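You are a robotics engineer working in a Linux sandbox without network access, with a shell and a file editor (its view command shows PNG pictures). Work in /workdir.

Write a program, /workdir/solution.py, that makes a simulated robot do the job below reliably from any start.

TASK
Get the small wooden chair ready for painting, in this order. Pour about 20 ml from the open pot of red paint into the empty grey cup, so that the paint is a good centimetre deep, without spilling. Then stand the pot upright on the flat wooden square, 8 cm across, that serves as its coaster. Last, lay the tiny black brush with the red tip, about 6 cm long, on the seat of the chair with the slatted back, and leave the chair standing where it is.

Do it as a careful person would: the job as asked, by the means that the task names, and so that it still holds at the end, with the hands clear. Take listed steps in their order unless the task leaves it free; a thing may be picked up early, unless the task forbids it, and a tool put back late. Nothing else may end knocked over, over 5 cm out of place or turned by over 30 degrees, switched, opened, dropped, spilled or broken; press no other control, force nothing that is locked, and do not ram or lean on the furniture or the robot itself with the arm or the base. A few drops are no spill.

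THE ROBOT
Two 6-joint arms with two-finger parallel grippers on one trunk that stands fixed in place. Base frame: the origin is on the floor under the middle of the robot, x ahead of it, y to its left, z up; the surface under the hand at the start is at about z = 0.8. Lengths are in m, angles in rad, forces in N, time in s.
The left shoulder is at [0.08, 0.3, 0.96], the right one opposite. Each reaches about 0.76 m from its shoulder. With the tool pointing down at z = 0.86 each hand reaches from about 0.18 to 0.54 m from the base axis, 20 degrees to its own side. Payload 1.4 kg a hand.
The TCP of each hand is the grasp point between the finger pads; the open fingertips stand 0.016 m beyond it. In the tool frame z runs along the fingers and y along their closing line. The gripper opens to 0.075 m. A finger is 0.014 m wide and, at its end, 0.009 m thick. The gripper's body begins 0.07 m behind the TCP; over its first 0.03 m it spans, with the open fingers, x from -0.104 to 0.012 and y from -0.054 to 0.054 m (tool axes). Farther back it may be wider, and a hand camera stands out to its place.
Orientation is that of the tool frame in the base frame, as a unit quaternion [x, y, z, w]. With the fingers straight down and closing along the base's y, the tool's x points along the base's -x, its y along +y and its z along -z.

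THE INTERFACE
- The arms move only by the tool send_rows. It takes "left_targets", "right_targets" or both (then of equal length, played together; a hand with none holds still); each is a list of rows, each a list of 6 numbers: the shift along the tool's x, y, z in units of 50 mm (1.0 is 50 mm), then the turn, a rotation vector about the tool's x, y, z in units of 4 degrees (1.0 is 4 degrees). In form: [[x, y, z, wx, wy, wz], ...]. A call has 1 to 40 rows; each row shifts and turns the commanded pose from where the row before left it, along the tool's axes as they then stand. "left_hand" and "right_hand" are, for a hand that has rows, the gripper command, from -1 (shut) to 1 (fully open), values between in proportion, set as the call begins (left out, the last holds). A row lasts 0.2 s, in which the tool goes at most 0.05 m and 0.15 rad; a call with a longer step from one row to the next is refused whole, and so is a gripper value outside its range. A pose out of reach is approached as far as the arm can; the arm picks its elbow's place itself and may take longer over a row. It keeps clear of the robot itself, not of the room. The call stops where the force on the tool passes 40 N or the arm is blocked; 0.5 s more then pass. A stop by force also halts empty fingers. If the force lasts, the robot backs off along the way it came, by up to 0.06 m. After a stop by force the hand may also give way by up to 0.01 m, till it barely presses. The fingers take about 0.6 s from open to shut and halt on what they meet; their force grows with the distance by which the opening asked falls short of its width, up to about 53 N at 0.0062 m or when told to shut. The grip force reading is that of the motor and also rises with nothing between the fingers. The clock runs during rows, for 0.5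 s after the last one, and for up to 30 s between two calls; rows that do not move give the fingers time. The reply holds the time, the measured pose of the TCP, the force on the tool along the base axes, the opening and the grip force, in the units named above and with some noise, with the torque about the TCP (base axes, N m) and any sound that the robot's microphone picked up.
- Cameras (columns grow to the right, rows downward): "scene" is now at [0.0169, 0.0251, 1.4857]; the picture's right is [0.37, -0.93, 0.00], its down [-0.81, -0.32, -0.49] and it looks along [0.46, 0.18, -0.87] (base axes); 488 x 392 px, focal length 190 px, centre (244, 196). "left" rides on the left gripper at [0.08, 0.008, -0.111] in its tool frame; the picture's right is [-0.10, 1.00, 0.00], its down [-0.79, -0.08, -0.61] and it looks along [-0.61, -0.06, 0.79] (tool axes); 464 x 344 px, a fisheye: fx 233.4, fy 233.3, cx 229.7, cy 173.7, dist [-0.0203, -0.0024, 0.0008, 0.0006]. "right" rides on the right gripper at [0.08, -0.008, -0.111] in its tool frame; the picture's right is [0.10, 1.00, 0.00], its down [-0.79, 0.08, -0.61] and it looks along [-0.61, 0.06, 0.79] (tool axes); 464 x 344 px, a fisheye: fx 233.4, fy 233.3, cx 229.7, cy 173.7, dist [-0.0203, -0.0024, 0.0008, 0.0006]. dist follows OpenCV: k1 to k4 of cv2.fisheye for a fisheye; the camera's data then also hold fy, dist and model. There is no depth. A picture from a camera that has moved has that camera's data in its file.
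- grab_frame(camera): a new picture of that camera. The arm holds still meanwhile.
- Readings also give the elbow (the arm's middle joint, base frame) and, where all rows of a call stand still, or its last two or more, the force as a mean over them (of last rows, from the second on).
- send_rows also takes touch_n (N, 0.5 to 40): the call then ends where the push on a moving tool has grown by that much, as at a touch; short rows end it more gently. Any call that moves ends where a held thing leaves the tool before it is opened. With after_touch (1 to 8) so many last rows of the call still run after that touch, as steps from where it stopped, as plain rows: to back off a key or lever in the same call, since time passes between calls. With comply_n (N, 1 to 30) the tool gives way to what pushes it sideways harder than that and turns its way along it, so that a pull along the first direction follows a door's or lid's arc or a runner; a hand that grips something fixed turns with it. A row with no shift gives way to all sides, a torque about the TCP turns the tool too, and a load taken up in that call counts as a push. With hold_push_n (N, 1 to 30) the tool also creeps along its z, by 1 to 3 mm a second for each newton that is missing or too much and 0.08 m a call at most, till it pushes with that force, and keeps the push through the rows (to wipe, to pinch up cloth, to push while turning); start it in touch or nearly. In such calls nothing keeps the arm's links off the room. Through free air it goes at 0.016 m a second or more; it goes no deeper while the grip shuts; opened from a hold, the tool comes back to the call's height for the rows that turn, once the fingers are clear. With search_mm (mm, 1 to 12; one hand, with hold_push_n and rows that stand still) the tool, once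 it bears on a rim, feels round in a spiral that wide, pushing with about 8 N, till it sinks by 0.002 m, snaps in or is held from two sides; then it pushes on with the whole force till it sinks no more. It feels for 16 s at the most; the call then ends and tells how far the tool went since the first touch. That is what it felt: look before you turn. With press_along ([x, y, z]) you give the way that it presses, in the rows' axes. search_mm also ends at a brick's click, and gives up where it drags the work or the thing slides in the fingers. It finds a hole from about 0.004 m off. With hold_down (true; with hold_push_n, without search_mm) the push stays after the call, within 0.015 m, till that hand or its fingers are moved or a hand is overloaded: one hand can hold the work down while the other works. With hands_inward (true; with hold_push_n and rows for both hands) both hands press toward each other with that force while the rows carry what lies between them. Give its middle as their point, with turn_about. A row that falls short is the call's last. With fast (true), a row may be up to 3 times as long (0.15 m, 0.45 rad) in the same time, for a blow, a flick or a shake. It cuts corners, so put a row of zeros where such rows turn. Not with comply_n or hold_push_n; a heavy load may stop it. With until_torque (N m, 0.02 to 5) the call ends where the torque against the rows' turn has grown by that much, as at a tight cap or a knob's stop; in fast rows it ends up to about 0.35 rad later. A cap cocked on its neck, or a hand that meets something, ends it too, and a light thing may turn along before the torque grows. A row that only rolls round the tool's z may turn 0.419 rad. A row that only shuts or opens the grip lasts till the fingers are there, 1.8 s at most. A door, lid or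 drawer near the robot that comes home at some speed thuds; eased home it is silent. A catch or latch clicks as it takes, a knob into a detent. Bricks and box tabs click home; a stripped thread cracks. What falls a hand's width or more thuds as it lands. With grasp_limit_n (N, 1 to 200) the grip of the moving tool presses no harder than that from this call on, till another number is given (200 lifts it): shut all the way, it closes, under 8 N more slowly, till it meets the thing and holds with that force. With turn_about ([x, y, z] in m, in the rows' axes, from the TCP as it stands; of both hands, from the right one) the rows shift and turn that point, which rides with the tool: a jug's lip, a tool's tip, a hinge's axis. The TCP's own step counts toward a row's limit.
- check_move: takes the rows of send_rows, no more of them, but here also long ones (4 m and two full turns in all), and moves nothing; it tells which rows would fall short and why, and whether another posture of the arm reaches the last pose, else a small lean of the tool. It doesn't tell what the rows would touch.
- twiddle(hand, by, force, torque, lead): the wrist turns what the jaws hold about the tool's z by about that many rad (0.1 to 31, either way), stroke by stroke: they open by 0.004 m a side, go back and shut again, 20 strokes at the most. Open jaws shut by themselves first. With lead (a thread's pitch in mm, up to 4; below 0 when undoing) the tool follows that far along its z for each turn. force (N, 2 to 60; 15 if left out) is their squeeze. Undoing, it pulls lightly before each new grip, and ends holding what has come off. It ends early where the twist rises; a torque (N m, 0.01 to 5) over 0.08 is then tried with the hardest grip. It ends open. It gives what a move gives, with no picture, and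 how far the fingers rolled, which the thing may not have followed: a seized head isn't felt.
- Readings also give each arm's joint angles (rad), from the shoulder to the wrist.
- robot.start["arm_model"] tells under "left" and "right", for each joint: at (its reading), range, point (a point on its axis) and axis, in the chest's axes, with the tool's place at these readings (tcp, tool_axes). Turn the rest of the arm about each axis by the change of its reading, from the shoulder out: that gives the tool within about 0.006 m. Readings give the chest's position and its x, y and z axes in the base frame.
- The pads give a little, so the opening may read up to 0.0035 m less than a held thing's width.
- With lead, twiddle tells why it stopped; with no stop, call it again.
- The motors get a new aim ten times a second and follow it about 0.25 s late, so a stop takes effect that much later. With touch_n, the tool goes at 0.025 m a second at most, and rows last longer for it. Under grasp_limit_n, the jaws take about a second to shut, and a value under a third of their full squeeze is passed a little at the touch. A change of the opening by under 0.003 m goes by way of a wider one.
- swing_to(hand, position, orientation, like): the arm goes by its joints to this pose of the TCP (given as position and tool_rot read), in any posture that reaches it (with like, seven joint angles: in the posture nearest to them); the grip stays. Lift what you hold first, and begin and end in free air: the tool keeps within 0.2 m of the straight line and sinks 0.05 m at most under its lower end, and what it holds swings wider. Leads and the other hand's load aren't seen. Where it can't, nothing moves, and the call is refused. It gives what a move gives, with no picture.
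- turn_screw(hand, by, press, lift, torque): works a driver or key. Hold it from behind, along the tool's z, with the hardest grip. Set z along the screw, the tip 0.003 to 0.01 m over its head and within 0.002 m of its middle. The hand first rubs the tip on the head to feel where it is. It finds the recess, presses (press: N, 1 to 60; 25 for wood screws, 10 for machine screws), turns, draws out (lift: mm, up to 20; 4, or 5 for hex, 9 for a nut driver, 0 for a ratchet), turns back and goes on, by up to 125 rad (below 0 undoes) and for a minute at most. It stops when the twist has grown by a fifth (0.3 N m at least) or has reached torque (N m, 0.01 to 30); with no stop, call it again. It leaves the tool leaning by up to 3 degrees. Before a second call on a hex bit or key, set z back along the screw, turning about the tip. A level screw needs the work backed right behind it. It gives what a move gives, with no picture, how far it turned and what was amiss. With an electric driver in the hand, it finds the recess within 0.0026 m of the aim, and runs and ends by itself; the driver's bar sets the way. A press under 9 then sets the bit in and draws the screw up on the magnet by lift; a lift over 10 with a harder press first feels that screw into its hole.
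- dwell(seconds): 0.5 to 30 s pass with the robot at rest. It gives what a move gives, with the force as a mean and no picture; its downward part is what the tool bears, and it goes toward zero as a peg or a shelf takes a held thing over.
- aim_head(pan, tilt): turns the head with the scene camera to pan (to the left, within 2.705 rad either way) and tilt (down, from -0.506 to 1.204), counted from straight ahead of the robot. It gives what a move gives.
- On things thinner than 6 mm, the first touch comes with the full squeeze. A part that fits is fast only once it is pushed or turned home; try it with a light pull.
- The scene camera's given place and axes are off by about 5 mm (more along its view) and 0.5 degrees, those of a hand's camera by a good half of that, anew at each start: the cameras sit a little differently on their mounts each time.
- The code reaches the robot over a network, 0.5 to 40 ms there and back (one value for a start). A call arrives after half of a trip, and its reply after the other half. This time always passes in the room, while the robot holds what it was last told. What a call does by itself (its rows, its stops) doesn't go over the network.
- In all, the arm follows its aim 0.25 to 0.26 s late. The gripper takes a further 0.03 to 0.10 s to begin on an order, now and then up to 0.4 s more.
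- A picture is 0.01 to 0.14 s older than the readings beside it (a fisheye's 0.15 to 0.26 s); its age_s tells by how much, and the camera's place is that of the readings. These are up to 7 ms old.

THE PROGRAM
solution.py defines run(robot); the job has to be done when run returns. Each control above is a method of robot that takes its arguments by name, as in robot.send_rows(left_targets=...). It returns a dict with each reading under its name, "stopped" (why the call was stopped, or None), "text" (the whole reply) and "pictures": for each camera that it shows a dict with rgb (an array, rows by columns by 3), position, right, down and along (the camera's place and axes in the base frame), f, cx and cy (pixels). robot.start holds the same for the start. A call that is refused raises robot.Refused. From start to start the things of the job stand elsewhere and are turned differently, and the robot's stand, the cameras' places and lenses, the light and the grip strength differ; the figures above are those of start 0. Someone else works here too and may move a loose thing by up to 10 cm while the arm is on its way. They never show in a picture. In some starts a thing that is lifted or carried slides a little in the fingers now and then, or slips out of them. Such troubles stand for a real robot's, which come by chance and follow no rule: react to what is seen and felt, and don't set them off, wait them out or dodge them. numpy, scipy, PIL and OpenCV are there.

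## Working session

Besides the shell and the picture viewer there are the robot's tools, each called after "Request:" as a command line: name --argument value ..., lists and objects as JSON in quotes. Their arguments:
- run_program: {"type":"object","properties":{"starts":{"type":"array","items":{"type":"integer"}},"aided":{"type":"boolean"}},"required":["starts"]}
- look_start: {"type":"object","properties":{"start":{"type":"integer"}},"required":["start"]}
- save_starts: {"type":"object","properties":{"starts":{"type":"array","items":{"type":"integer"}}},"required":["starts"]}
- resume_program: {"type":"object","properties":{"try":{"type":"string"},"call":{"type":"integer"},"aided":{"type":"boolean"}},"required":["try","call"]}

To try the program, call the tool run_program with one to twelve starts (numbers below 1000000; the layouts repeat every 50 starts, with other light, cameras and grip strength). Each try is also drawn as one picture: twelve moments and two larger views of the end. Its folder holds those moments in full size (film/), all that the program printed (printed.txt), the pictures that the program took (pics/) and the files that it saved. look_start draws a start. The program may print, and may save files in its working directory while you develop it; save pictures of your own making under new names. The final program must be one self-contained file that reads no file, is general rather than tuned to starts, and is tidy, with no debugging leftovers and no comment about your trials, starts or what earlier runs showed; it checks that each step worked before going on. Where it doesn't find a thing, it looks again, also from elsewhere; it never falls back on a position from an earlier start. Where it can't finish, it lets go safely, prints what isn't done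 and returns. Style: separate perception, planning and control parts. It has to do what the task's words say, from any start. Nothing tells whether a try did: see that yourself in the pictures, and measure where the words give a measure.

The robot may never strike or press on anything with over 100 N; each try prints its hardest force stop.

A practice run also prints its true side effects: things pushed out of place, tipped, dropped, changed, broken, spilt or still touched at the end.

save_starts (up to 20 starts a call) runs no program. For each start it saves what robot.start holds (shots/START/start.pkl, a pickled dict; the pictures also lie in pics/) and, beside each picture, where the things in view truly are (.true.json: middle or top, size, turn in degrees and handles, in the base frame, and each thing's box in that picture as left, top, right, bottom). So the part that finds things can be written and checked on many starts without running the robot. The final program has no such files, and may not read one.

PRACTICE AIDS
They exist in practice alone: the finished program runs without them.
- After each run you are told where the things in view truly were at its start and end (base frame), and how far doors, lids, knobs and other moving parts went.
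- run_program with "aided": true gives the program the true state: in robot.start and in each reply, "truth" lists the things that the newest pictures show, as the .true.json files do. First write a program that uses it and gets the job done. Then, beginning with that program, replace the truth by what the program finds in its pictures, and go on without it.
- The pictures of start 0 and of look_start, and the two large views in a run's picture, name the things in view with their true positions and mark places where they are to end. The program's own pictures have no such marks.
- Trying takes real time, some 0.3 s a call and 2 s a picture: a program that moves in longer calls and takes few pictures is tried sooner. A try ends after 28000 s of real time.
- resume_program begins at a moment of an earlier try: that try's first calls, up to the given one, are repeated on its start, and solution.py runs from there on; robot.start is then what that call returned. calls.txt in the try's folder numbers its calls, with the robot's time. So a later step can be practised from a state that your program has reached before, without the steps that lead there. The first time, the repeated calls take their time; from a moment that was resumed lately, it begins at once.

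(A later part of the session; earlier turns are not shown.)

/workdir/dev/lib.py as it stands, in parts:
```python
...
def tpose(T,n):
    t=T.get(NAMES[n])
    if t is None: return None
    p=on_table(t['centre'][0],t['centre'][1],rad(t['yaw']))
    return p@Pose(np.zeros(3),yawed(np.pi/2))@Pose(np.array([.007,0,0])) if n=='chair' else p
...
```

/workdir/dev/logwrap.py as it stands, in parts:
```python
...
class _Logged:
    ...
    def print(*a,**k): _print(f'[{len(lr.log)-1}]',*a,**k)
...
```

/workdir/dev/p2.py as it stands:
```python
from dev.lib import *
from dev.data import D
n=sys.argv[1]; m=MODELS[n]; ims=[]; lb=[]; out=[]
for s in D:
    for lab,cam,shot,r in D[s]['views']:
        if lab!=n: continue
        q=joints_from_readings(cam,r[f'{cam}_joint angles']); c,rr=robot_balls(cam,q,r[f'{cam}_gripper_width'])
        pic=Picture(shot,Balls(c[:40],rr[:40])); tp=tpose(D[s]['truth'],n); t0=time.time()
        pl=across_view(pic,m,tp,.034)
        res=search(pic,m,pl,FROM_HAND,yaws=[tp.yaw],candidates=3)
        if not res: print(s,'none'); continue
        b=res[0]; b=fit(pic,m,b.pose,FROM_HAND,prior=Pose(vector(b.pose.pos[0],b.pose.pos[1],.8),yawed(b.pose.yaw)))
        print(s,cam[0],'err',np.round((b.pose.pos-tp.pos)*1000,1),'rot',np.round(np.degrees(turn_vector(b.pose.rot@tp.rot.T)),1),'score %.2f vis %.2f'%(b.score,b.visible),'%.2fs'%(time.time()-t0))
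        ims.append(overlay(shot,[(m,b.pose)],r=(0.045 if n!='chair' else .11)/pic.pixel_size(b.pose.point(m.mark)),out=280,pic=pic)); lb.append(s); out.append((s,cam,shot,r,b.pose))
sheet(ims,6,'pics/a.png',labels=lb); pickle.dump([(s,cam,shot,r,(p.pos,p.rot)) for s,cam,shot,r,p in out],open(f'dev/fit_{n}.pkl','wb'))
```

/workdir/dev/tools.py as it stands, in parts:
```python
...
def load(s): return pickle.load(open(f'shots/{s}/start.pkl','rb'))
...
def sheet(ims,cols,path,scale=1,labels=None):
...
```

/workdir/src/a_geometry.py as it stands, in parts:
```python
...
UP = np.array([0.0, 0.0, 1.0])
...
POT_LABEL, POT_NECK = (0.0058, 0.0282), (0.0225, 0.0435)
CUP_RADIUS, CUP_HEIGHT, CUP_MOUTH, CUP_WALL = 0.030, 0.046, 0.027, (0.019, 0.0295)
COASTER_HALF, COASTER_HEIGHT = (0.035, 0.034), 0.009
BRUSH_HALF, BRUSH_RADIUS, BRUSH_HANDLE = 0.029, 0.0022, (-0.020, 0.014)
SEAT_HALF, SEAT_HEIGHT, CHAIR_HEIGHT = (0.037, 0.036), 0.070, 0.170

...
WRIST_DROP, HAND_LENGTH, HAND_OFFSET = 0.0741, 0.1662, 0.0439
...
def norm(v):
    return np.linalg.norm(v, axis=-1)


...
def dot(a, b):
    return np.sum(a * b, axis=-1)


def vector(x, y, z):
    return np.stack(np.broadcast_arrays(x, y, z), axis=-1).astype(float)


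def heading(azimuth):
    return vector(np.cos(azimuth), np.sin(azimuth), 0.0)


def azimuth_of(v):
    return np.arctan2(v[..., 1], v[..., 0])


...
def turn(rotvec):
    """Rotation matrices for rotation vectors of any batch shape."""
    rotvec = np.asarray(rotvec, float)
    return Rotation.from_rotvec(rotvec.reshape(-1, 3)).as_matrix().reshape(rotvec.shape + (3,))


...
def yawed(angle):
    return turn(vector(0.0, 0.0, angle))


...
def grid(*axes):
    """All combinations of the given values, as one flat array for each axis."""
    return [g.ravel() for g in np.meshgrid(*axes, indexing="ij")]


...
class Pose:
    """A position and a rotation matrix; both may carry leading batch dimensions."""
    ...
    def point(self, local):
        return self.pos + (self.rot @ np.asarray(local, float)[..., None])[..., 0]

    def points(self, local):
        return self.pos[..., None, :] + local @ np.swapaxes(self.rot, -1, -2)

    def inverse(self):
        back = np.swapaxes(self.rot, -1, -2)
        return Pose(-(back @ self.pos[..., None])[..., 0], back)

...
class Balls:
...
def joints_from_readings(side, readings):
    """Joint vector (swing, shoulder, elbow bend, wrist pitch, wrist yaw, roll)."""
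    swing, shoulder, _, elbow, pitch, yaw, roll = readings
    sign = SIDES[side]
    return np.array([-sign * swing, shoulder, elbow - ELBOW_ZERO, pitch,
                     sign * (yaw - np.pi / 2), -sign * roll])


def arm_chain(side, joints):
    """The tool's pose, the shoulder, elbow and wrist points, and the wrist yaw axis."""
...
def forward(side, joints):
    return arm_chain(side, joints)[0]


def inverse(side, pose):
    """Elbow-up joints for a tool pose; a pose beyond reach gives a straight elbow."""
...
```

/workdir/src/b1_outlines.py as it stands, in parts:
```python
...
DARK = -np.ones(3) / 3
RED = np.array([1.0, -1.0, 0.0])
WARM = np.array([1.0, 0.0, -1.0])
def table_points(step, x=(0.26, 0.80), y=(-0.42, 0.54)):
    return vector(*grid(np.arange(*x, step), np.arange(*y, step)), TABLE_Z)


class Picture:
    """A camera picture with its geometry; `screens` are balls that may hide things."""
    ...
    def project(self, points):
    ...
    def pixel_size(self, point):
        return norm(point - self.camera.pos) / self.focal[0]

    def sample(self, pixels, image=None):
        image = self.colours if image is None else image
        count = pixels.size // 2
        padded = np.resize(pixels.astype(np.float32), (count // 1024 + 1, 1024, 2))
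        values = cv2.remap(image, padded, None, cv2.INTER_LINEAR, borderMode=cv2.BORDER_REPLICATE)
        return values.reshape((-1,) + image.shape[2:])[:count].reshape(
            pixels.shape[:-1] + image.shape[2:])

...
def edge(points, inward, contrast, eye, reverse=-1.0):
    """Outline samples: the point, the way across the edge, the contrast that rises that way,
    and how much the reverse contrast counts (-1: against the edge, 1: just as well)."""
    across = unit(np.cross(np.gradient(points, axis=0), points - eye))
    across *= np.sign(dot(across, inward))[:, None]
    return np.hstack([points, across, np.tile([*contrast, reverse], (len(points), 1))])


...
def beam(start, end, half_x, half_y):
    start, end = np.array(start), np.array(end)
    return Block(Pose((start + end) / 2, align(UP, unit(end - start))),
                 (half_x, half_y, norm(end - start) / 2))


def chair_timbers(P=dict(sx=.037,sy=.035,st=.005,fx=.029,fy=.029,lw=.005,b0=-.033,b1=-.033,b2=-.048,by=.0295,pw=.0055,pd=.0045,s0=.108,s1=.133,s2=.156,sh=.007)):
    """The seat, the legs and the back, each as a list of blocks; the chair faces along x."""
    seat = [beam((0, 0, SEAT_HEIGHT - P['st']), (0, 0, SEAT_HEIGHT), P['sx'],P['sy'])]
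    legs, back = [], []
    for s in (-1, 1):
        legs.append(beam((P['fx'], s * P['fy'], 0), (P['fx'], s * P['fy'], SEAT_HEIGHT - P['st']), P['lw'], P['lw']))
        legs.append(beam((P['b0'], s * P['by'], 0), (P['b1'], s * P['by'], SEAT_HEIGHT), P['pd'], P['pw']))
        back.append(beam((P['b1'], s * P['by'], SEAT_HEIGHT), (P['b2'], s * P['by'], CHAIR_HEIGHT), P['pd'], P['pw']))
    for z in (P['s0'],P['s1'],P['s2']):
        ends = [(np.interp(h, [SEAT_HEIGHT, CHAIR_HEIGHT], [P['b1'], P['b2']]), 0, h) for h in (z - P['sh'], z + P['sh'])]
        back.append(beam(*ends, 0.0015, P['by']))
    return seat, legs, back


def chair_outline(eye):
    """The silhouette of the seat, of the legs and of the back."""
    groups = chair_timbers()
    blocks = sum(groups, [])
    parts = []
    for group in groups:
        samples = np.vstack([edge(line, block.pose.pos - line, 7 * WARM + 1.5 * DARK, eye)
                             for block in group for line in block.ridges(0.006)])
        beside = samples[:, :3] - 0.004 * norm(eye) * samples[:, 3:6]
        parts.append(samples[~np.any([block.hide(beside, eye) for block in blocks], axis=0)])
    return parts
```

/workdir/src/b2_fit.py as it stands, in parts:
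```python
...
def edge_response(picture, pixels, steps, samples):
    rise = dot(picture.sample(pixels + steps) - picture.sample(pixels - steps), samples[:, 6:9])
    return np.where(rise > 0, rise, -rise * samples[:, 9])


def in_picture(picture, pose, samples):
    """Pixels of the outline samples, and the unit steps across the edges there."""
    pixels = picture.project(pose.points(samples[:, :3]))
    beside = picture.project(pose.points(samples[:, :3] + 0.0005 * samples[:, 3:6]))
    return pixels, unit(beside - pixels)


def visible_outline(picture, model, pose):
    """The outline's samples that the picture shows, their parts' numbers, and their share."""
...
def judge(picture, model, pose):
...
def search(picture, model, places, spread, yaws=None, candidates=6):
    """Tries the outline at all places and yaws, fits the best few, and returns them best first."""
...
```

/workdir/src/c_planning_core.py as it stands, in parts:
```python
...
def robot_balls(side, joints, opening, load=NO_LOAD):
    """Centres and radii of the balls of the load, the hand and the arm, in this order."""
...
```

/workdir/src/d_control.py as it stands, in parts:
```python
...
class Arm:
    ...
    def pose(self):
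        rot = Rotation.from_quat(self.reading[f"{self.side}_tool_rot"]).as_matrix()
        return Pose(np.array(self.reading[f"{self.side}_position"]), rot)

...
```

View /workdir/pics/a.png

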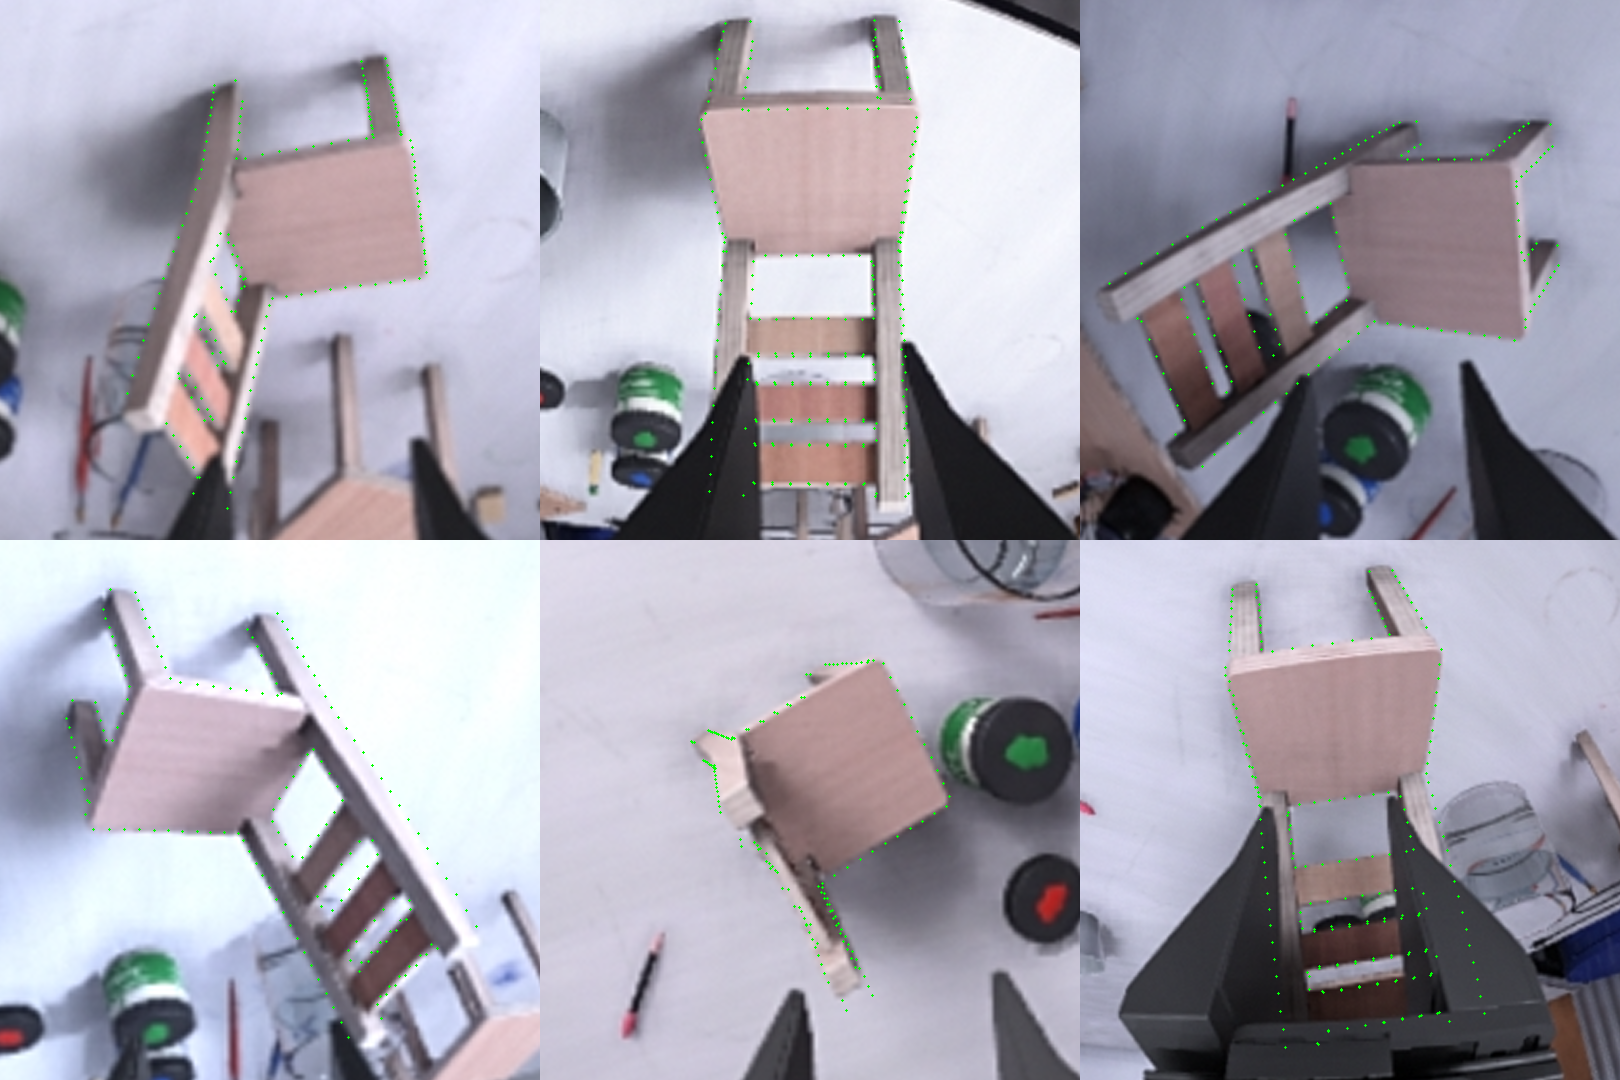

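```bash
cd /workdir; python - <<'E'
s=open('src/b1_outlines.py').read()
a=s.index('def chair_timbers'); b=s.index('def chair_outline')
s=s[:a]+'''def chair_timbers():
    """The seat, the legs and the back, each as a list of blocks; the chair faces along x."""
    def rake(y, z):
        return np.interp(z, [SEAT_HEIGHT, CHAIR_HEIGHT], CHAIR_BACK), y, z

    seat = [beam((0, 0, SEAT_HEIGHT - 0.007), (0, 0, SEAT_HEIGHT), *SEAT_HALF)]
    legs = [beam((x, y, 0), (x, y, SEAT_HEIGHT), 0.005, 0.005)
            for x in (0.029, CHAIR_BACK[0]) for y in (-0.0295, 0.0295)]
    back = [beam(rake(y, SEAT_HEIGHT), rake(y, CHAIR_HEIGHT), 0.0045, 0.0055) for y in (-0.0295, 0.0295)]
    back += [beam(rake(0, z - 0.007), rake(0, z + 0.007), 0.0015, 0.0295) for z in (0.108, 0.133, 0.156)]
    return seat, legs, back


'''+s[b:]
open('src/b1_outlines.py','w').write(s)
g=open('src/a_geometry.py').read()
g=g.replace("SEAT_HALF, SEAT_HEIGHT, CHAIR_HEIGHT = (0.037, 0.036), 0.070, 0.170","SEAT_HALF, SEAT_HEIGHT, CHAIR_HEIGHT, CHAIR_BACK = (0.037, 0.035), 0.070, 0.170, (-0.033, -0.047)")
open('src/a_geometry.py','w').write(g)
E
python dev/p2.py coaster | cut -c1-90; python - <<'E'
from dev.lib import *
from dev.data import D
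pts={'coaster':vector(*grid([-.02,0,.02],[-.02,0,.02]),.009),'chair':vector(*grid([0,.02],[-.02,0,.02]),.07),'cup':vector(*grid([-.012,0,.012],[-.012,0,.012]),.046)}
for n in pts:
    for s in D:
        pic=Picture(D[s]['scene']); tp=tpose(D[s]['truth'],n); m=MODELS[n]
        b=search(pic,m,tp.pos+vector(*grid(*[np.arange(-.016,.017,.004)]*2),0),ON_TABLE,yaws=[tp.yaw])[0]
        c=pic.sample(pic.project(b.pose.points(pts[n])))
        print(n,s,'%.2f'%b.score,np.median(c,0),'L',np.percentile(-c@DARK,[0,100]),'RG',np.percentile(c@RED,[0,100]),'RB',np.percentile(c@WARM,[0,100]))
E
```

```text
0 r err [ 1.9  4.2 22.9] rot [ 1.1 -4.4 -1.2] score 0.87 vis 1.00 0.12s
0 r err [ 3.8  2.5 12.7] rot [ 0.6 -4.1 -1.1] score 0.79 vis 1.00 0.13s
1 r err [-3.3 -3.   2.9] rot [-0.6  0.5  0.1] score 0.79 vis 1.00 0.14s
1 r err [ 0.1 -3.3 -0.3] rot [0.2 0.6 0.9] score 0.80 vis 1.00 0.12s
2 r err [-12.8 -14.4  -9.7] rot [-5.3  0.4 -2.2] score 0.73 vis 1.00 0.11s
2 r err [ -5.9 -10.2  -6.4] rot [-3.8  1.5 -0.7] score 0.76 vis 1.00 0.12s
3 r err [-6.8 -1.8 -1.2] rot [-1.1  1.7  0. ] score 0.82 vis 1.00 0.13s
3 r err [-3.1  2.5 -4.5] rot [-0.9  1.8 -0. ] score 0.81 vis 1.00 0.14s
4 r err [-2.3  1.4 -1.1] rot [0.8 0.3 2. ] score 0.88 vis 1.00 0.13s
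4 r err [-10.5   2.1   0.7] rot [-1.5  1.2 -0.3] score 0.75 vis 1.00 0.15s
5 r err [ 2.6 -2.   5.6] rot [-0.9 -1.6  2.4] score 0.75 vis 1.00 0.09s
5 r err [ 1.4 -2.4  6.8] rot [-0.9 -2.3  1.9] score 0.85 vis 1.00 0.13s
6 r err [1.9 3.7 9.3] rot [ 0.2 -1.7 -1.3] score 0.72 vis 1.00 0.14s
6 r err [1.  7.6 7.8] rot [ 0.5 -1.8 -0.8] score 0.76 vis 1.00 0.16s
7 r err [ 2.3 -3.4 -2.1] rot [0.6 0.9 1.1] score 0.83 vis 1.00 0.12s
7 r err [ 4.3 -1.4 -1.7] rot [0.5 0.5 0.9] score 0.82 vis 1.00 0.12s
8 r err [ 8.1  6.2 15.7] rot [ 0.4 -3.9 -1.3] score 0.82 vis 1.00 0.13s
8 r err [ 5.1 10.5 14.4] rot [ 0.9 -4.  -1.2] score 0.81 vis 1.00 0.13s
9 r err [ 2.3 -4.4 -6.6] rot [-1.7  1.2 -0.1] score 0.80 vis 1.00 0.11s
9 r err [-1.8 -1.4 -3. ] rot [-2.9  0.6 -1.1] score 0.79 vis 1.00 0.11s
10 r err [-2.1  0.4  2.8] rot [ 1.8  0.5 -2. ] score 0.84 vis 1.00 0.13s
10 r err [0.1 2.8 0.4] rot [ 2.5  0.5 -1.5] score 0.82 vis 1.00 0.14s
coaster 0 0.93 [0.987 0.875 0.723] L [0.823 0.912] RG [0.106 0.126] RB [0.251 0.275]
coaster 1 0.79 [1.036 0.939 0.893] L [0.916 0.988] RG [0.075 0.105] RB [0.12  0.159]
coaster 2 0.87 [1.037 0.953 0.826] L [0.91  0.974] RG [0.08  0.098] RB [0.197 0.228]
coaster 3 0.92 [0.986 0.876 0.783] L [0.839 0.934] RG [0.105 0.119] RB [0.193 0.218]
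coaster 4 0.41 [1.001 0.995 0.943] L [0.955 0.99 ] RG [-0.     0.023] RB [0.034 0.086]
coaster 5 0.79 [1.038 0.949 0.878] L [0.916 0.983] RG [0.074 0.1  ] RB [0.137 0.174]
coaster 6 0.87 [1.049 0.948 0.846] L [0.901 0.985] RG [0.097 0.109] RB [0.198 0.218]
coaster 7 0.94 [1.017 0.897 0.736] L [0.83  0.934] RG [0.113 0.137] RB [0.268 0.302]
coaster 8 0.92 [1.058 0.945 0.799] L [0.907 0.981] RG [0.106 0.118] RB [0.252 0.271]
coaster 9 0.80 [1.002 0.951 0.842] L [0.887 0.941] RG [0.038 0.095] RB [0.146 0.218]
coaster 10 0.93 [1.027 0.913 0.786] L [0.859 0.942] RG [0.108 0.122] RB [0.23  0.248]
chair 0 0.58 [0.956 0.8   0.743] L [0.804 0.85 ] RG [0.153 0.161] RB [0.213 0.217]
chair 1 0.42 [0.947 0.811 0.847] L [0.839 0.882] RG [0.128 0.138] RB [0.092 0.102]
chair 2 0.61 [0.955 0.819 0.782] L [0.837 0.867] RG [0.127 0.137] RB [0.168 0.177]
chair 3 0.57 [0.595 0.488 0.49 ] L [0.504 0.622] RG [0.104 0.118] RB [0.1   0.116]
chair 4 0.41 [0.694 0.601 0.617] L [0.515 0.71 ] RG [0.066 0.16 ] RB [0.045 0.151]
chair 5 0.58 [0.812 0.683 0.684] L [0.707 0.743] RG [0.127 0.135] RB [0.125 0.131]
chair 6 0.50 [0.793 0.668 0.655] L [0.627 0.752] RG [0.112 0.134] RB [0.117 0.149]
chair 7 0.70 [0.494 0.384 0.335] L [0.28 0.89] RG [0.079 0.153] RB [0.144 0.216]
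chair 8 0.71 [0.97  0.819 0.767] L [0.834 0.875] RG [0.145 0.153] RB [0.199 0.208]
chair 9 0.66 [0.621 0.502 0.493] L [0.477 0.72 ] RG [0.112 0.143] RB [0.118 0.158]
chair 10 0.48 [0.609 0.53  0.513] L [0.177 0.823] RG [0.062 0.114] RB [0.07  0.151]
cup 0 0.85 [0.284 0.296 0.301] L [0.112 0.602] RG [-0.015 -0.002] RB [-0.023 -0.014]
cup 1 0.90 [0.24  0.256 0.308] L [0.14  0.606] RG [-0.024 -0.004] RB [-0.106 -0.038]
cup 2 0.75 [0.23  0.239 0.254] L [0.102 0.479] RG [-0.016 -0.001] RB [-0.038 -0.017]
cup 3 0.88 [0.198 0.206 0.246] L [0.089 0.52 ] RG [-0.025  0.   ] RB [-0.075 -0.022]
cup 4 0.85 [0.257 0.272 0.311] L [0.127 0.526] RG [-0.028 -0.005] RB [-0.093 -0.033]
cup 5 0.53 [0.263 0.278 0.316] L [0.124 0.682] RG [-0.028 -0.009] RB [-0.085 -0.034]
cup 6 0.79 [0.315 0.336 0.381] L [0.224 0.618] RG [-0.033 -0.009] RB [-0.077 -0.047]
cup 7 0.56 [0.242 0.241 0.248] L [0.14  0.693] RG [-0.019  0.001] RB [-0.011 -0.003]
cup 8 0.87 [0.256 0.27  0.283] L [0.126 0.501] RG [-0.025 -0.008] RB [-0.037 -0.018]
cup 9 0.94 [0.189 0.196 0.213] L [0.122 0.491] RG [-0.014  0.004] RB [-0.043 -0.008]
cup 10 0.78 [0.372 0.39  0.413] L [0.226 0.723] RG [-0.031 -0.01 ] RB [-0.045 -0.032]
```

```bash
cd /workdir; python - <<'E'
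from dev.lib import *
from dev.data import D
ims=[]
for s in D:
    o=[]
    for shot in (D[s]['start']['pictures']['scene'],D[s]['scene']):
        pic=Picture(shot); raw=shot['rgb'].astype(np.float32)
        o.append((raw.mean().round(),np.median(pic.sample(pic.project(table_points(.02,(.4,.6),(-.3,.1))),raw),0)))
    print(s,o,D[s]['start']['head pan, tilt'],D[s]['scene']['f'])
sheet([D[4]['start']['pictures']['scene']['rgb'],D[4]['scene']['rgb'],D[7]['scene']['rgb']],3,'pics/a.png')
E
```

```text
0 [(np.float32(105.0), array([198.022, 187.904, 203.108], dtype=float32)), (np.float32(107.0), array([194.098, 183.515, 197.98 ], dtype=float32))] [0.379, 1.058] 189.6
1 [(np.float32(138.0), array([210.396, 215.469, 244.386], dtype=float32)), (np.float32(131.0), array([227.284, 232.621, 254.32 ], dtype=float32))] [-0.215, 1.016] 201.3
2 [(np.float32(120.0), array([188.105, 187.139, 205.583], dtype=float32)), (np.float32(121.0), array([207.875, 206.788, 225.939], dtype=float32))] [0.223, 0.824] 189.6
3 [(np.float32(123.0), array([208.252, 208.195, 237.794], dtype=float32)), (np.float32(124.0), array([217.281, 217.277, 245.851], dtype=float32))] [0.354, 0.942] 182.3
4 [(np.float32(152.0), array([222.226, 222.429, 248.064], dtype=float32)), (np.float32(140.0), array([244.073, 244.768, 254.455], dtype=float32))] [0.01, 0.77] 198.4
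5 [(np.float32(128.0), array([208.395, 215.391, 236.841], dtype=float32)), (np.float32(131.0), array([229.   , 235.9  , 254.152], dtype=float32))] [0.089, 1.141] 185.9
6 [(np.float32(118.0), array([183.031, 187.125, 215.369], dtype=float32)), (np.float32(127.0), array([215.611, 220.651, 248.545], dtype=float32))] [0.148, 1.049] 194.2
7 [(np.float32(87.0), array([132.613, 124.848, 128.896], dtype=float32)), (np.float32(76.0), array([140.895, 132.969, 136.756], dtype=float32))] [0.148, 0.705] 222.7
8 [(np.float32(116.0), array([200.959, 196.814, 215.838], dtype=float32)), (np.float32(115.0), array([200.805, 196.864, 215.699], dtype=float32))] [0.401, 1.04] 206.5
9 [(np.float32(121.0), array([216.438, 202.334, 223.048], dtype=float32)), (np.float32(126.0), array([234.916, 220.051, 240.052], dtype=float32))] [0.166, 1.08] 215.4
10 [(np.float32(140.0), array([225.674, 232.396, 252.943], dtype=float32)), (np.float32(127.0), array([220.645, 227.156, 248.973], dtype=float32))] [-0.003, 1.031] 182.4
```

View /workdir/pics/a.png

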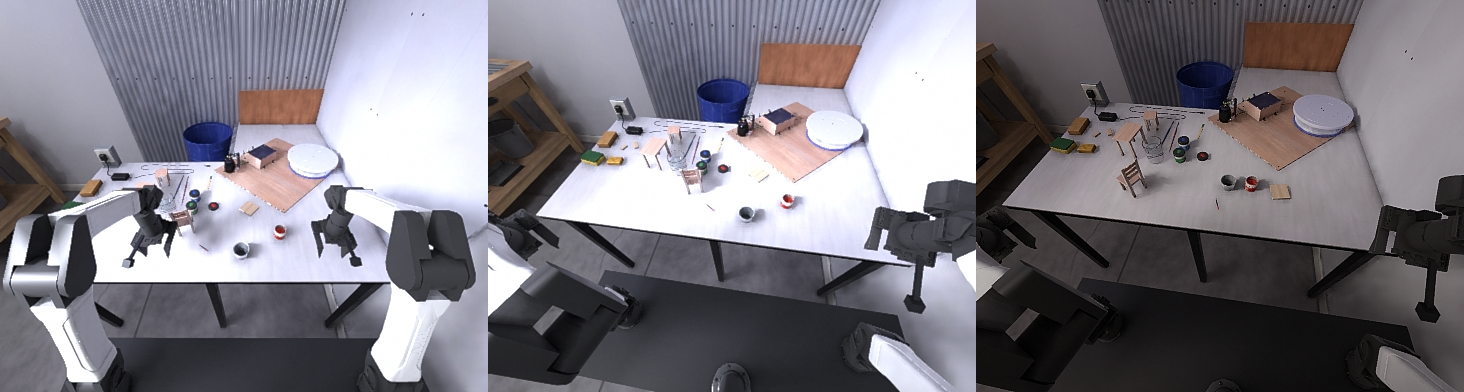

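```bash
cd /workdir; python dev/p2.py pot >/dev/null; python dev/p2.py cup | cut -c1-75; cp pics/a.png pics/cup.png; python dev/p2.py brush > /dev/null; python dev/p2.py chair >/dev/null; cat > dev/k3.py <<'E'
from dev.lib import *
from dev.data import D
obs={}
for n in MODELS:
    for s,cam,shot,r,p in pickle.load(open(f'dev/fit_{n}.pkl','rb')):
        q=joints_from_readings(cam,r[f'{cam}_joint angles']); c,rr=robot_balls(cam,q,r[f'{cam}_gripper_width']); m=MODELS[n]
        pic=Picture(shot,Balls(c[:40],rr[:40])); p=Pose(*p); tp=tpose(D[s]['truth'],n)
        if judge(pic,m,p).score<.45 or (s==0 and n=='pot'): continue
        sm,_,_=visible_outline(pic,m,p); px,no=in_picture(pic,p,sm)
        if n in('pot','cup'): tp=Pose(tp.pos,yawed(p.yaw))
        k=slice(None,None,max(1,len(sm)//40))
        obs.setdefault((s,cam),[]).append((n,q,pic,tp.points(sm[k,:3]),px[k],no[k],p.point(m.mark),tp.point(m.mark)))
def feats(cam,q):
    T,sh,el,wr,ya=arm_chain(cam,q); out=heading(q[0]); com=T.point([-.04,0,-.13])
    hub=T.point([-HAND_OFFSET,0,-HAND_LENGTH])
    return np.array([0,dot(com-sh,out),dot(com-el,out),dot(com-wr,out)*3,dot(np.cross(com-hub,-UP),ya)*5,0])
def resid(cam,V,dq,g,mount):
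    R=[];E=[]
    for n,q,pic,X,px,no,mr,mt in V:
        T=forward(cam,q); Tt=forward(cam,q+dq+g*feats(cam,q)); C=T@Pose(mount[:3],turn(mount[3:])).inverse()@Tt.inverse()
        R.append(dot(pic.project(C.points(X))-px,no)/np.sqrt(len(X))*2); E.append((mr-mt,mr-C.point(mt)))
    return np.concatenate(R),np.array(E)
keys=list(obs)
def solve(g,verbose=False,loo=False):
    tot=0;EE=[]
    for k in keys:
        for h in (range(len(obs[k])) if loo else [None]):
            V=[v for i,v in enumerate(obs[k]) if i!=h]
            f=lambda x:np.r_[resid(k[1],V,x[:6],g,x[6:])[0],x[:6]/.03,x[6:9]/.002,x[9:]/.005]
            r=least_squares(f,np.zeros(12),x_scale=.01,max_nfev=6); tot+=r.cost
            E=resid(k[1],[obs[k][h]] if loo else V,r.x[:6],g,r.x[6:])[1]; EE.append(E)
        if verbose: print(k,len(V),np.round(np.degrees(r.x[:6]),1),'cost %.1f'%r.cost,np.round(norm(E[:,0])*1000),np.round(norm(E[:,1])*1000))
    E=np.vstack(EE); print('total',round(tot,1),'rms before',np.sqrt((E[:,0]**2).mean(0))*1000,'after',np.sqrt((E[:,1]**2).mean(0))*1000,'mean',E[:,0].mean(0)*1000); return tot
solve(np.zeros(6),True)
solve(np.zeros(6),loo=True)
for i in (1,2,3,4):
    for v in (-.05,.05):
        g=np.zeros(6); g[i]=v; print(i,v,end=' '); solve(g)
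E
python dev/k3.py
```

```text
0 r err [-2.6 11.4 21.7] rot [ 2.  -4.7 41.4] score 0.67 vis 1.00 0.20s
0 r err [-22.3 -34.7 -14.2] rot [ -1.5   2.4 -50.1] score 0.27 vis 0.74 0.2
0 l err [-11.9  -3.8   7.4] rot [-2.4  4.5 18.9] score 0.96 vis 1.00 0.12s
1 r err [-3.3 -2.8  6.6] rot [  2.2  -3.1 161.6] score 0.86 vis 1.00 0.12s
1 l err [ 1.1 -7.4 10.7] rot [ -1.3  -1.8 -38.8] score 0.81 vis 1.00 0.13s
2 r err [  0.3 -18.2  -9.3] rot [-3.3  4.3 64.2] score 0.67 vis 1.00 0.11s
2 l err [-7.1  2.  16.8] rot [-0.4  1.   0.7] score 0.88 vis 1.00 0.11s
3 r err [-2.9 -0.  -3. ] rot [-1.3  2.6 47.7] score 0.57 vis 1.00 0.12s
3 l err [-7.4 -5.2 10.7] rot [-1.  -1.2 -4. ] score 0.91 vis 1.00 0.08s
4 r err [-4.3  1.6 -4.5] rot [ 0.   0.5 96.9] score 0.79 vis 1.00 0.11s
4 l err [-18.9  10.2  -4.9] rot [ 1.2  5.  76.6] score 0.86 vis 1.00 0.11s
5 r err [1.9 0.4 7.3] rot [-1.8 -1.9 90.7] score 0.76 vis 1.00 0.12s
5 l err [-3.9 -8.8  7.3] rot [ -2.6  -0.4 -20. ] score 0.94 vis 1.00 0.09s
6 r err [-1.5 10.1 12.2] rot [ 0.2 -1.6 33.3] score 0.62 vis 1.00 0.13s
6 l err [ 2.1  0.4 -2.8] rot [  0.    0.8 -18. ] score 0.81 vis 1.00 0.13s
7 r err [ 5.3 -5.5 -0.8] rot [-1.2  0.5 18.1] score 0.74 vis 1.00 0.12s
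7 l err [-2.4 10.5  2.2] rot [ 0.7 -0.5  6.1] score 0.93 vis 1.00 0.10s
8 r err [ 2.3 13.  15. ] rot [-0.  -5.4 90.5] score 0.91 vis 1.00 0.12s
8 l err [  6.6 -12.7  19.3] rot [-2.9 -4.4 20.6] score 0.87 vis 1.00 0.11s
9 r err [ 4.  -2.4 -9.1] rot [-0.7  1.4 54.1] score 0.89 vis 1.00 0.11s
9 l err [0.9 7.6 2.7] rot [ -0.1   0.7 -23.8] score 0.75 vis 1.00 0.14s
10 r err [ 3.5  4.9 -1.8] rot [ 3.  -0.5 68.3] score 0.59 vis 1.00 0.17s
10 l err [-6.3 18.8 -5.5] rot [ 2.6  1.1 43.2] score 0.68 vis 1.00 0.15s
(1, 'right') 5 [ 1.2 -0.3  0.6 -1.1 -2.7  0.7] cost 11.9 [5. 3. 8. 5. 3.] [2. 3. 6. 4. 2.]
(2, 'right') 5 [-0.2 -1.2  1.1 -3.1  0.4  2.6] cost 42.5 [17. 14. 17. 21. 13.] [7. 6. 8. 7. 4.]
(3, 'right') 5 [ 0.2  0.4 -0.9  0.6  0.5 -0.9] cost 15.2 [2. 4. 4. 7. 6.] [3. 1. 1. 3. 2.]
(4, 'right') 5 [-0.3  0.2 -0.8  1.  -0.7  1.3] cost 12.4 [ 9.  6.  6.  3. 11.] [3. 5. 2. 2. 8.]
(5, 'right') 5 [ 0.2  0.3  0.4  0.1 -0.3  1.6] cost 9.6 [6. 4. 7. 6. 7.] [3. 1. 3. 2. 2.]
(6, 'right') 4 [-1.5 -0.1  2.1 -1.7  2.5 -1.8] cost 9.8 [10. 16. 10. 11.] [3. 2. 2. 2.]
(7, 'right') 5 [ 0.8 -0.1  0.9 -1.  -1.5  1.9] cost 13.7 [7. 3. 7. 5. 5.] [2. 2. 1. 2. 4.]
(8, 'right') 5 [-0.5  0.9  0.   1.5  0.  -0.3] cost 33.9 [12. 14. 18. 18. 18.] [4. 2. 3. 4. 1.]
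(9, 'right') 5 [-1.2  0.1 -0.6  0.1  2.4  1.5] cost 29.7 [12.  7. 10.  8.  4.] [8. 5. 4. 7. 3.]
(10, 'right') 5 [ 1.2  0.1 -0.5  1.  -2.2 -1.4] cost 9.2 [10.  6.  6.  3.  2.] [3. 1. 0. 4. 1.]
(0, 'right') 3 [-1.6  2.1 -2.5  5.4  2.8 -2.2] cost 46.9 [24. 23. 13.] [6. 7. 7.]
(0, 'left') 6 [-1.  -1.   1.2 -1.5  2.1  0. ] cost 14.5 [11.  8. 11. 14.  8.  6.] [13.  8. 10.  5.  3.  1.]
(1, 'left') 4 [ 0.1  0.2  0.1  0.6  0.6 -0.3] cost 6.4 [12. 12. 11.  7.] [7. 5. 5. 1.]
(2, 'left') 5 [-0.1  0.6 -0.1  0.1 -0.2  1. ] cost 17.2 [18.  4.  5.  6.  4.] [16.  7.  4.  3.  1.]
(3, 'left') 5 [-0.4  0.4  0.1  0.2  0.9  2. ] cost 16.8 [14. 10.  6. 11. 10.] [11.  8.  1.  3.  1.]
(4, 'left') 4 [-0.2 -1.8  1.6 -2.1 -0.2  2.7] cost 24.7 [20. 13. 13. 13.] [12.  5.  5.  1.]
(5, 'left') 6 [ 0.6  1.1 -1.5  1.   0.8  0.3] cost 14.4 [11. 17. 13. 15.  7.  4.] [8. 8. 2. 5. 6. 1.]
(6, 'left') 5 [-0.6 -0.8  0.9 -0.8  1.1 -1.8] cost 8.8 [ 4.  7.  9. 10. 12.] [2. 4. 5. 6. 7.]
(7, 'left') 5 [ 0.6 -0.1  0.7 -1.  -2.6  3.9] cost 24.7 [10. 19.  8. 22. 14.] [ 4. 15.  7. 14.  9.]
(8, 'left') 5 [ 2.  -0.5 -1.3  5.  -2.5 -1.7] cost 78.9 [22. 15. 13. 16. 11.] [17.  5.  4.  5.  9.]
(9, 'left') 4 [-0.2  0.6 -1.6  1.9 -0.6  0.6] cost 5.4 [ 8.  9. 11.  9.] [7. 6. 6. 5.]
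(10, 'left') 5 [-0.8 -0.4  0.4 -1.5 -0.4 -2.4] cost 39.7 [19. 14. 10. 17. 11.] [4. 7. 3. 5. 4.]
total 486.4 rms before [5.42  6.649 7.726] after [3.434 2.207 4.133] mean [ 0.45   0.031 -0.264]
total 1567.6 rms before [5.42  6.649 7.726] after [4.218 3.604 4.845] mean [ 0.45   0.031 -0.264]
1 -0.05 total 579.2 rms before [5.42  6.649 7.726] after [3.584 2.258 4.452] mean [ 0.45   0.031 -0.264]
1 0.05 total 515.8 rms before [5.42  6.649 7.726] after [3.408 2.267 3.978] mean [ 0.45   0.031 -0.264]
2 -0.05 total 482.4 rms before [5.42  6.649 7.726] after [3.407 2.186 4.144] mean [ 0.45   0.031 -0.264]
2 0.05 total 501.3 rms before [5.42  6.649 7.726] after [3.475 2.234 4.132] mean [ 0.45   0.031 -0.264]
3 -0.05 total 494.3 rms before [5.42  6.649 7.726] after [3.413 2.171 4.221] mean [ 0.45   0.031 -0.264]
3 0.05 total 516.1 rms before [5.42  6.649 7.726] after [3.519 2.273 4.084] mean [ 0.45   0.031 -0.264]
4 -0.05 total 490.2 rms before [5.42  6.649 7.726] after [3.399 2.229 4.102] mean [ 0.45   0.031 -0.264]
4 0.05 total 490.4 rms before [5.42  6.649 7.726] after [3.479 2.201 4.17 ] mean [ 0.45   0.031 -0.264]
```

```bash
cd /workdir; cat > dev/k4.py <<'E'
from dev.lib import *
from dev.data import D
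for n in MODELS:
    o={}
    for s,cam,shot,r,p in pickle.load(open(f'dev/fit_{n}.pkl','rb')):
        p=Pose(*p); m=MODELS[n]; tp=tpose(D[s]['truth'],n); e=np.array(shot['position'])
        a,b=norm(p.point(m.mark)-e),norm(tp.point(m.mark)-e)
        if abs(a/b-1)<.12: o.setdefault(cam,[]).append((a/b-1)*100)
    for cam in o: print(n,cam,'mean %.1f%% sd %.1f'%(np.mean(o[cam]),np.std(o[cam])),np.round(o[cam],1))
E
python dev/k4.py; python -c "
from dev.data import *
for n in ['paint mixing cup','pot of red paint','stubby brush','seat blank']: print(D[0]['truth'][n])"
```

```text
pot right mean 0.4% sd 1.6 [-3.  -4.4  1.1  0.8  0.2  0.4 -0.6 -0.9  0.8  0.7  0.3 -0.3  1.5  0.5  0.9  0.7  1.4  1.6  2.7  2.1  2.2  0.8]
cup right mean -0.3% sd 2.1 [-3.6 -4.   1.5 -0.1 -0.2 -1.3 -2.1  1.2  1.   1.6  2.8]
cup left mean -2.6% sd 2.0 [-3.9 -2.  -6.5 -4.3 -3.7 -1.4  1.2 -2.4 -3.3 -2.5  0.2]
coaster right mean -1.0% sd 1.9 [-2.5 -2.2 -2.1 -0.6 -4.8 -4.  -1.2  0.4  0.1 -4.6 -0.8 -2.1 -1.6 -1.5  0.6  1.3  0.9  0.7  2.2  0.1 -1.2  0.6]
brush left mean 3.1% sd 1.4 [2.4 5.6 1.5 1.2 2.5 0.5 3.1 2.9 3.7 3.6 2.7 4.6 5.9 3.4 3.  2.2 3.  5.3 1.3 2.6]
chair left mean 1.6% sd 2.3 [ 3.3  2.3  2.2  2.2  2.   1.4 -0.5 -1.3 -0.7 -2.   1.5  3.5  2.5  0.4  3.1  5.2  6.6  5.6 -1.7 -1.3 -0.9  2.5  1.4  0.9]
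{'name': 'paint mixing cup', 'centre': [0.493, 0.056, 0.823], 'size': [0.061, 0.059, 0.046], 'yaw': 173.0, 'tilt': 0, 'foot_top_z': [0.8, 0.846]}
{'name': 'pot of red paint', 'centre': [0.578, 0.046, 0.823], 'size': [0.048, 0.048, 0.047], 'yaw': -86.0, 'tilt': 0, 'foot_top_z': [0.8, 0.847]}
{'name': 'stubby brush', 'centre': [0.364, 0.058, 0.802], 'size': [0.058, 0.005, 0.005], 'yaw': 25.0, 'tilt': 1, 'foot_top_z': [0.8, 0.805]}
{'name': 'seat blank', 'centre': [0.521, -0.163, 0.804], 'size': [0.07, 0.068, 0.009], 'yaw': 19.0, 'tilt': 0, 'foot_top_z': [0.8, 0.809]}
```

View /workdir/pics/cup.png

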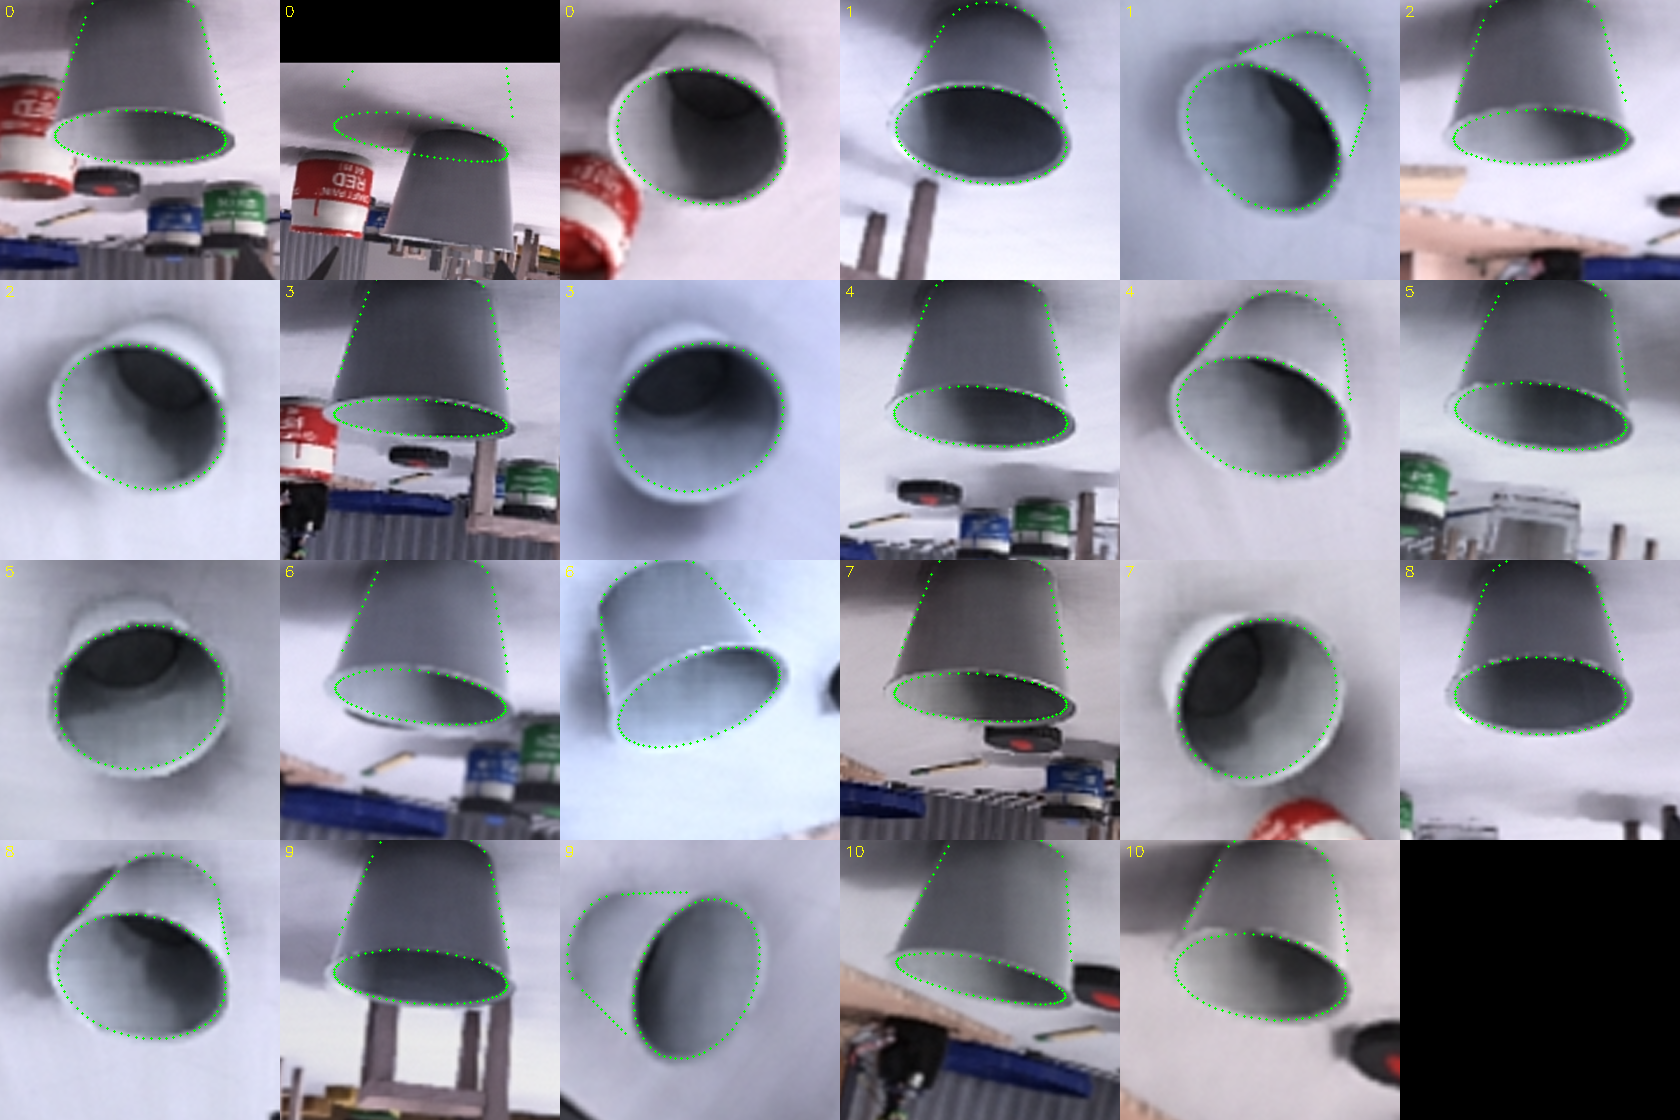

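```bash
cd /workdir; python - <<'E'
g=open('src/a_geometry.py').read()
g=g.replace("0.027, (0.019, 0.0295)","0.0277, (0.0192, 0.0297)").replace("0.0022, (-0.020, 0.014)","0.0022, (-0.0194, 0.0136)").replace("(0.037, 0.035), 0.070","(0.0365, 0.0345), 0.070")
open('src/a_geometry.py','w').write(g)
E
python dev/p2.py cup >/dev/null; python - <<'E'
from dev.lib import *
from dev.data import D
ims=[]
for s,k in [(7,0),(0,-1)]:
    lab,cam,shot,r=D[s]['views'][k]; pic=Picture(shot); q=joints_from_readings(cam,r[f'{cam}_joint angles']); c,rr=robot_balls(cam,q,r[f'{cam}_gripper_width'])
    im=cv2.resize(np.clip((shot['rgb']/255.)**.55*255,0,255).astype(np.uint8),None,fx=1.7,fy=1.7)
    for a,b in zip(c[:41],rr[:41]): cv2.circle(im,tuple((pic.project(a)*1.7).astype(int).tolist()),int(1.7*b/pic.pixel_size(a)),(0,255,0),1)
    ims.append(im)
sheet(ims,2,'pics/a.png')
# cup floor
acc=[]
for s,cam,shot,r,p in pickle.load(open('dev/fit_cup.pkl','rb')):
    if cam!='left': continue
    p=Pose(*p); pic=Picture(shot); eye=p.inverse().point(pic.camera.pos); el=np.degrees(np.arctan2(eye[2],norm(eye[:2])))
    if el<57: continue
    R,Z=np.arange(.014,.024,.0005),np.arange(-.002,.012,.001); M=np.zeros((len(Z),len(R)))
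    for i,z in enumerate(Z):
        for j,rr in enumerate(R):
            a=arc(rr,z,azimuth_of(eye)+np.pi,1.6,40); sm=edge(a,z*UP-a,DARK,eye); t=(CUP_HEIGHT-z)/(eye[2]-z); ok=norm((a+t*(eye-a))[:,:2])<.025
            px,no=in_picture(pic,p,sm); M[i,j]=np.sum(np.tanh(20*edge_response(pic,px,no*.7,sm))*ok)
    i,j=np.unravel_index(M.argmax(),M.shape); print(s,round(el),'z',Z[i].round(4),'r',R[j].round(4),M.max().round(1)); acc.append(M)
M=sum(acc); print(np.round(M[:,4:16]).astype(int),R[4:16],Z)
E
```

```text
0 58 z 0.011 r 0.017 20.0
2 60 z 0.011 r 0.0175 25.1
3 64 z 0.006 r 0.0195 24.8
5 63 z 0.01 r 0.018 28.6
7 65 z 0.003 r 0.02 27.8
[[-13 -16 -21 -25 -29 -30 -25 -13   2  22  45  67]
 [-16 -20 -25 -29 -31 -29 -19  -1  22  45  66  84]
 [-20 -24 -29 -32 -30 -22  -5  18  44  68  87  95]
 [-23 -29 -33 -33 -24  -7  16  42  68  89 101 107]
 [-28 -33 -34 -28 -13  12  41  68  87 102 109 110]
 [-33 -35 -30 -15   8  37  66  89 105 110 111 106]
 [-35 -32 -18   5  35  63  89 106 115 117 109  99]
 [-32 -20   2  29  60  88 108 115 118 114 104  87]
 [-20   0  26  57  84 106 118 121 114 105  92  80]
 [  0  23  51  81 104 116 121 118 109  93  79  71]
 [ 22  49  75  99 115 121 117 109  97  84  71  68]
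 [ 46  71  95 111 120 119 113  96  84  76  71  68]
 [ 68  90 107 116 117 110 101  88  77  72  74  76]
 [ 86 102 112 116 110  99  88  81  78  75  79  83]] [0.016 0.017 0.017 0.018 0.018 0.019 0.019 0.02  0.02  0.021 0.021 0.022] [-0.002 -0.001  0.     0.001  0.002  0.003  0.004  0.005  0.006  0.007  0.008  0.009  0.01   0.011]
```

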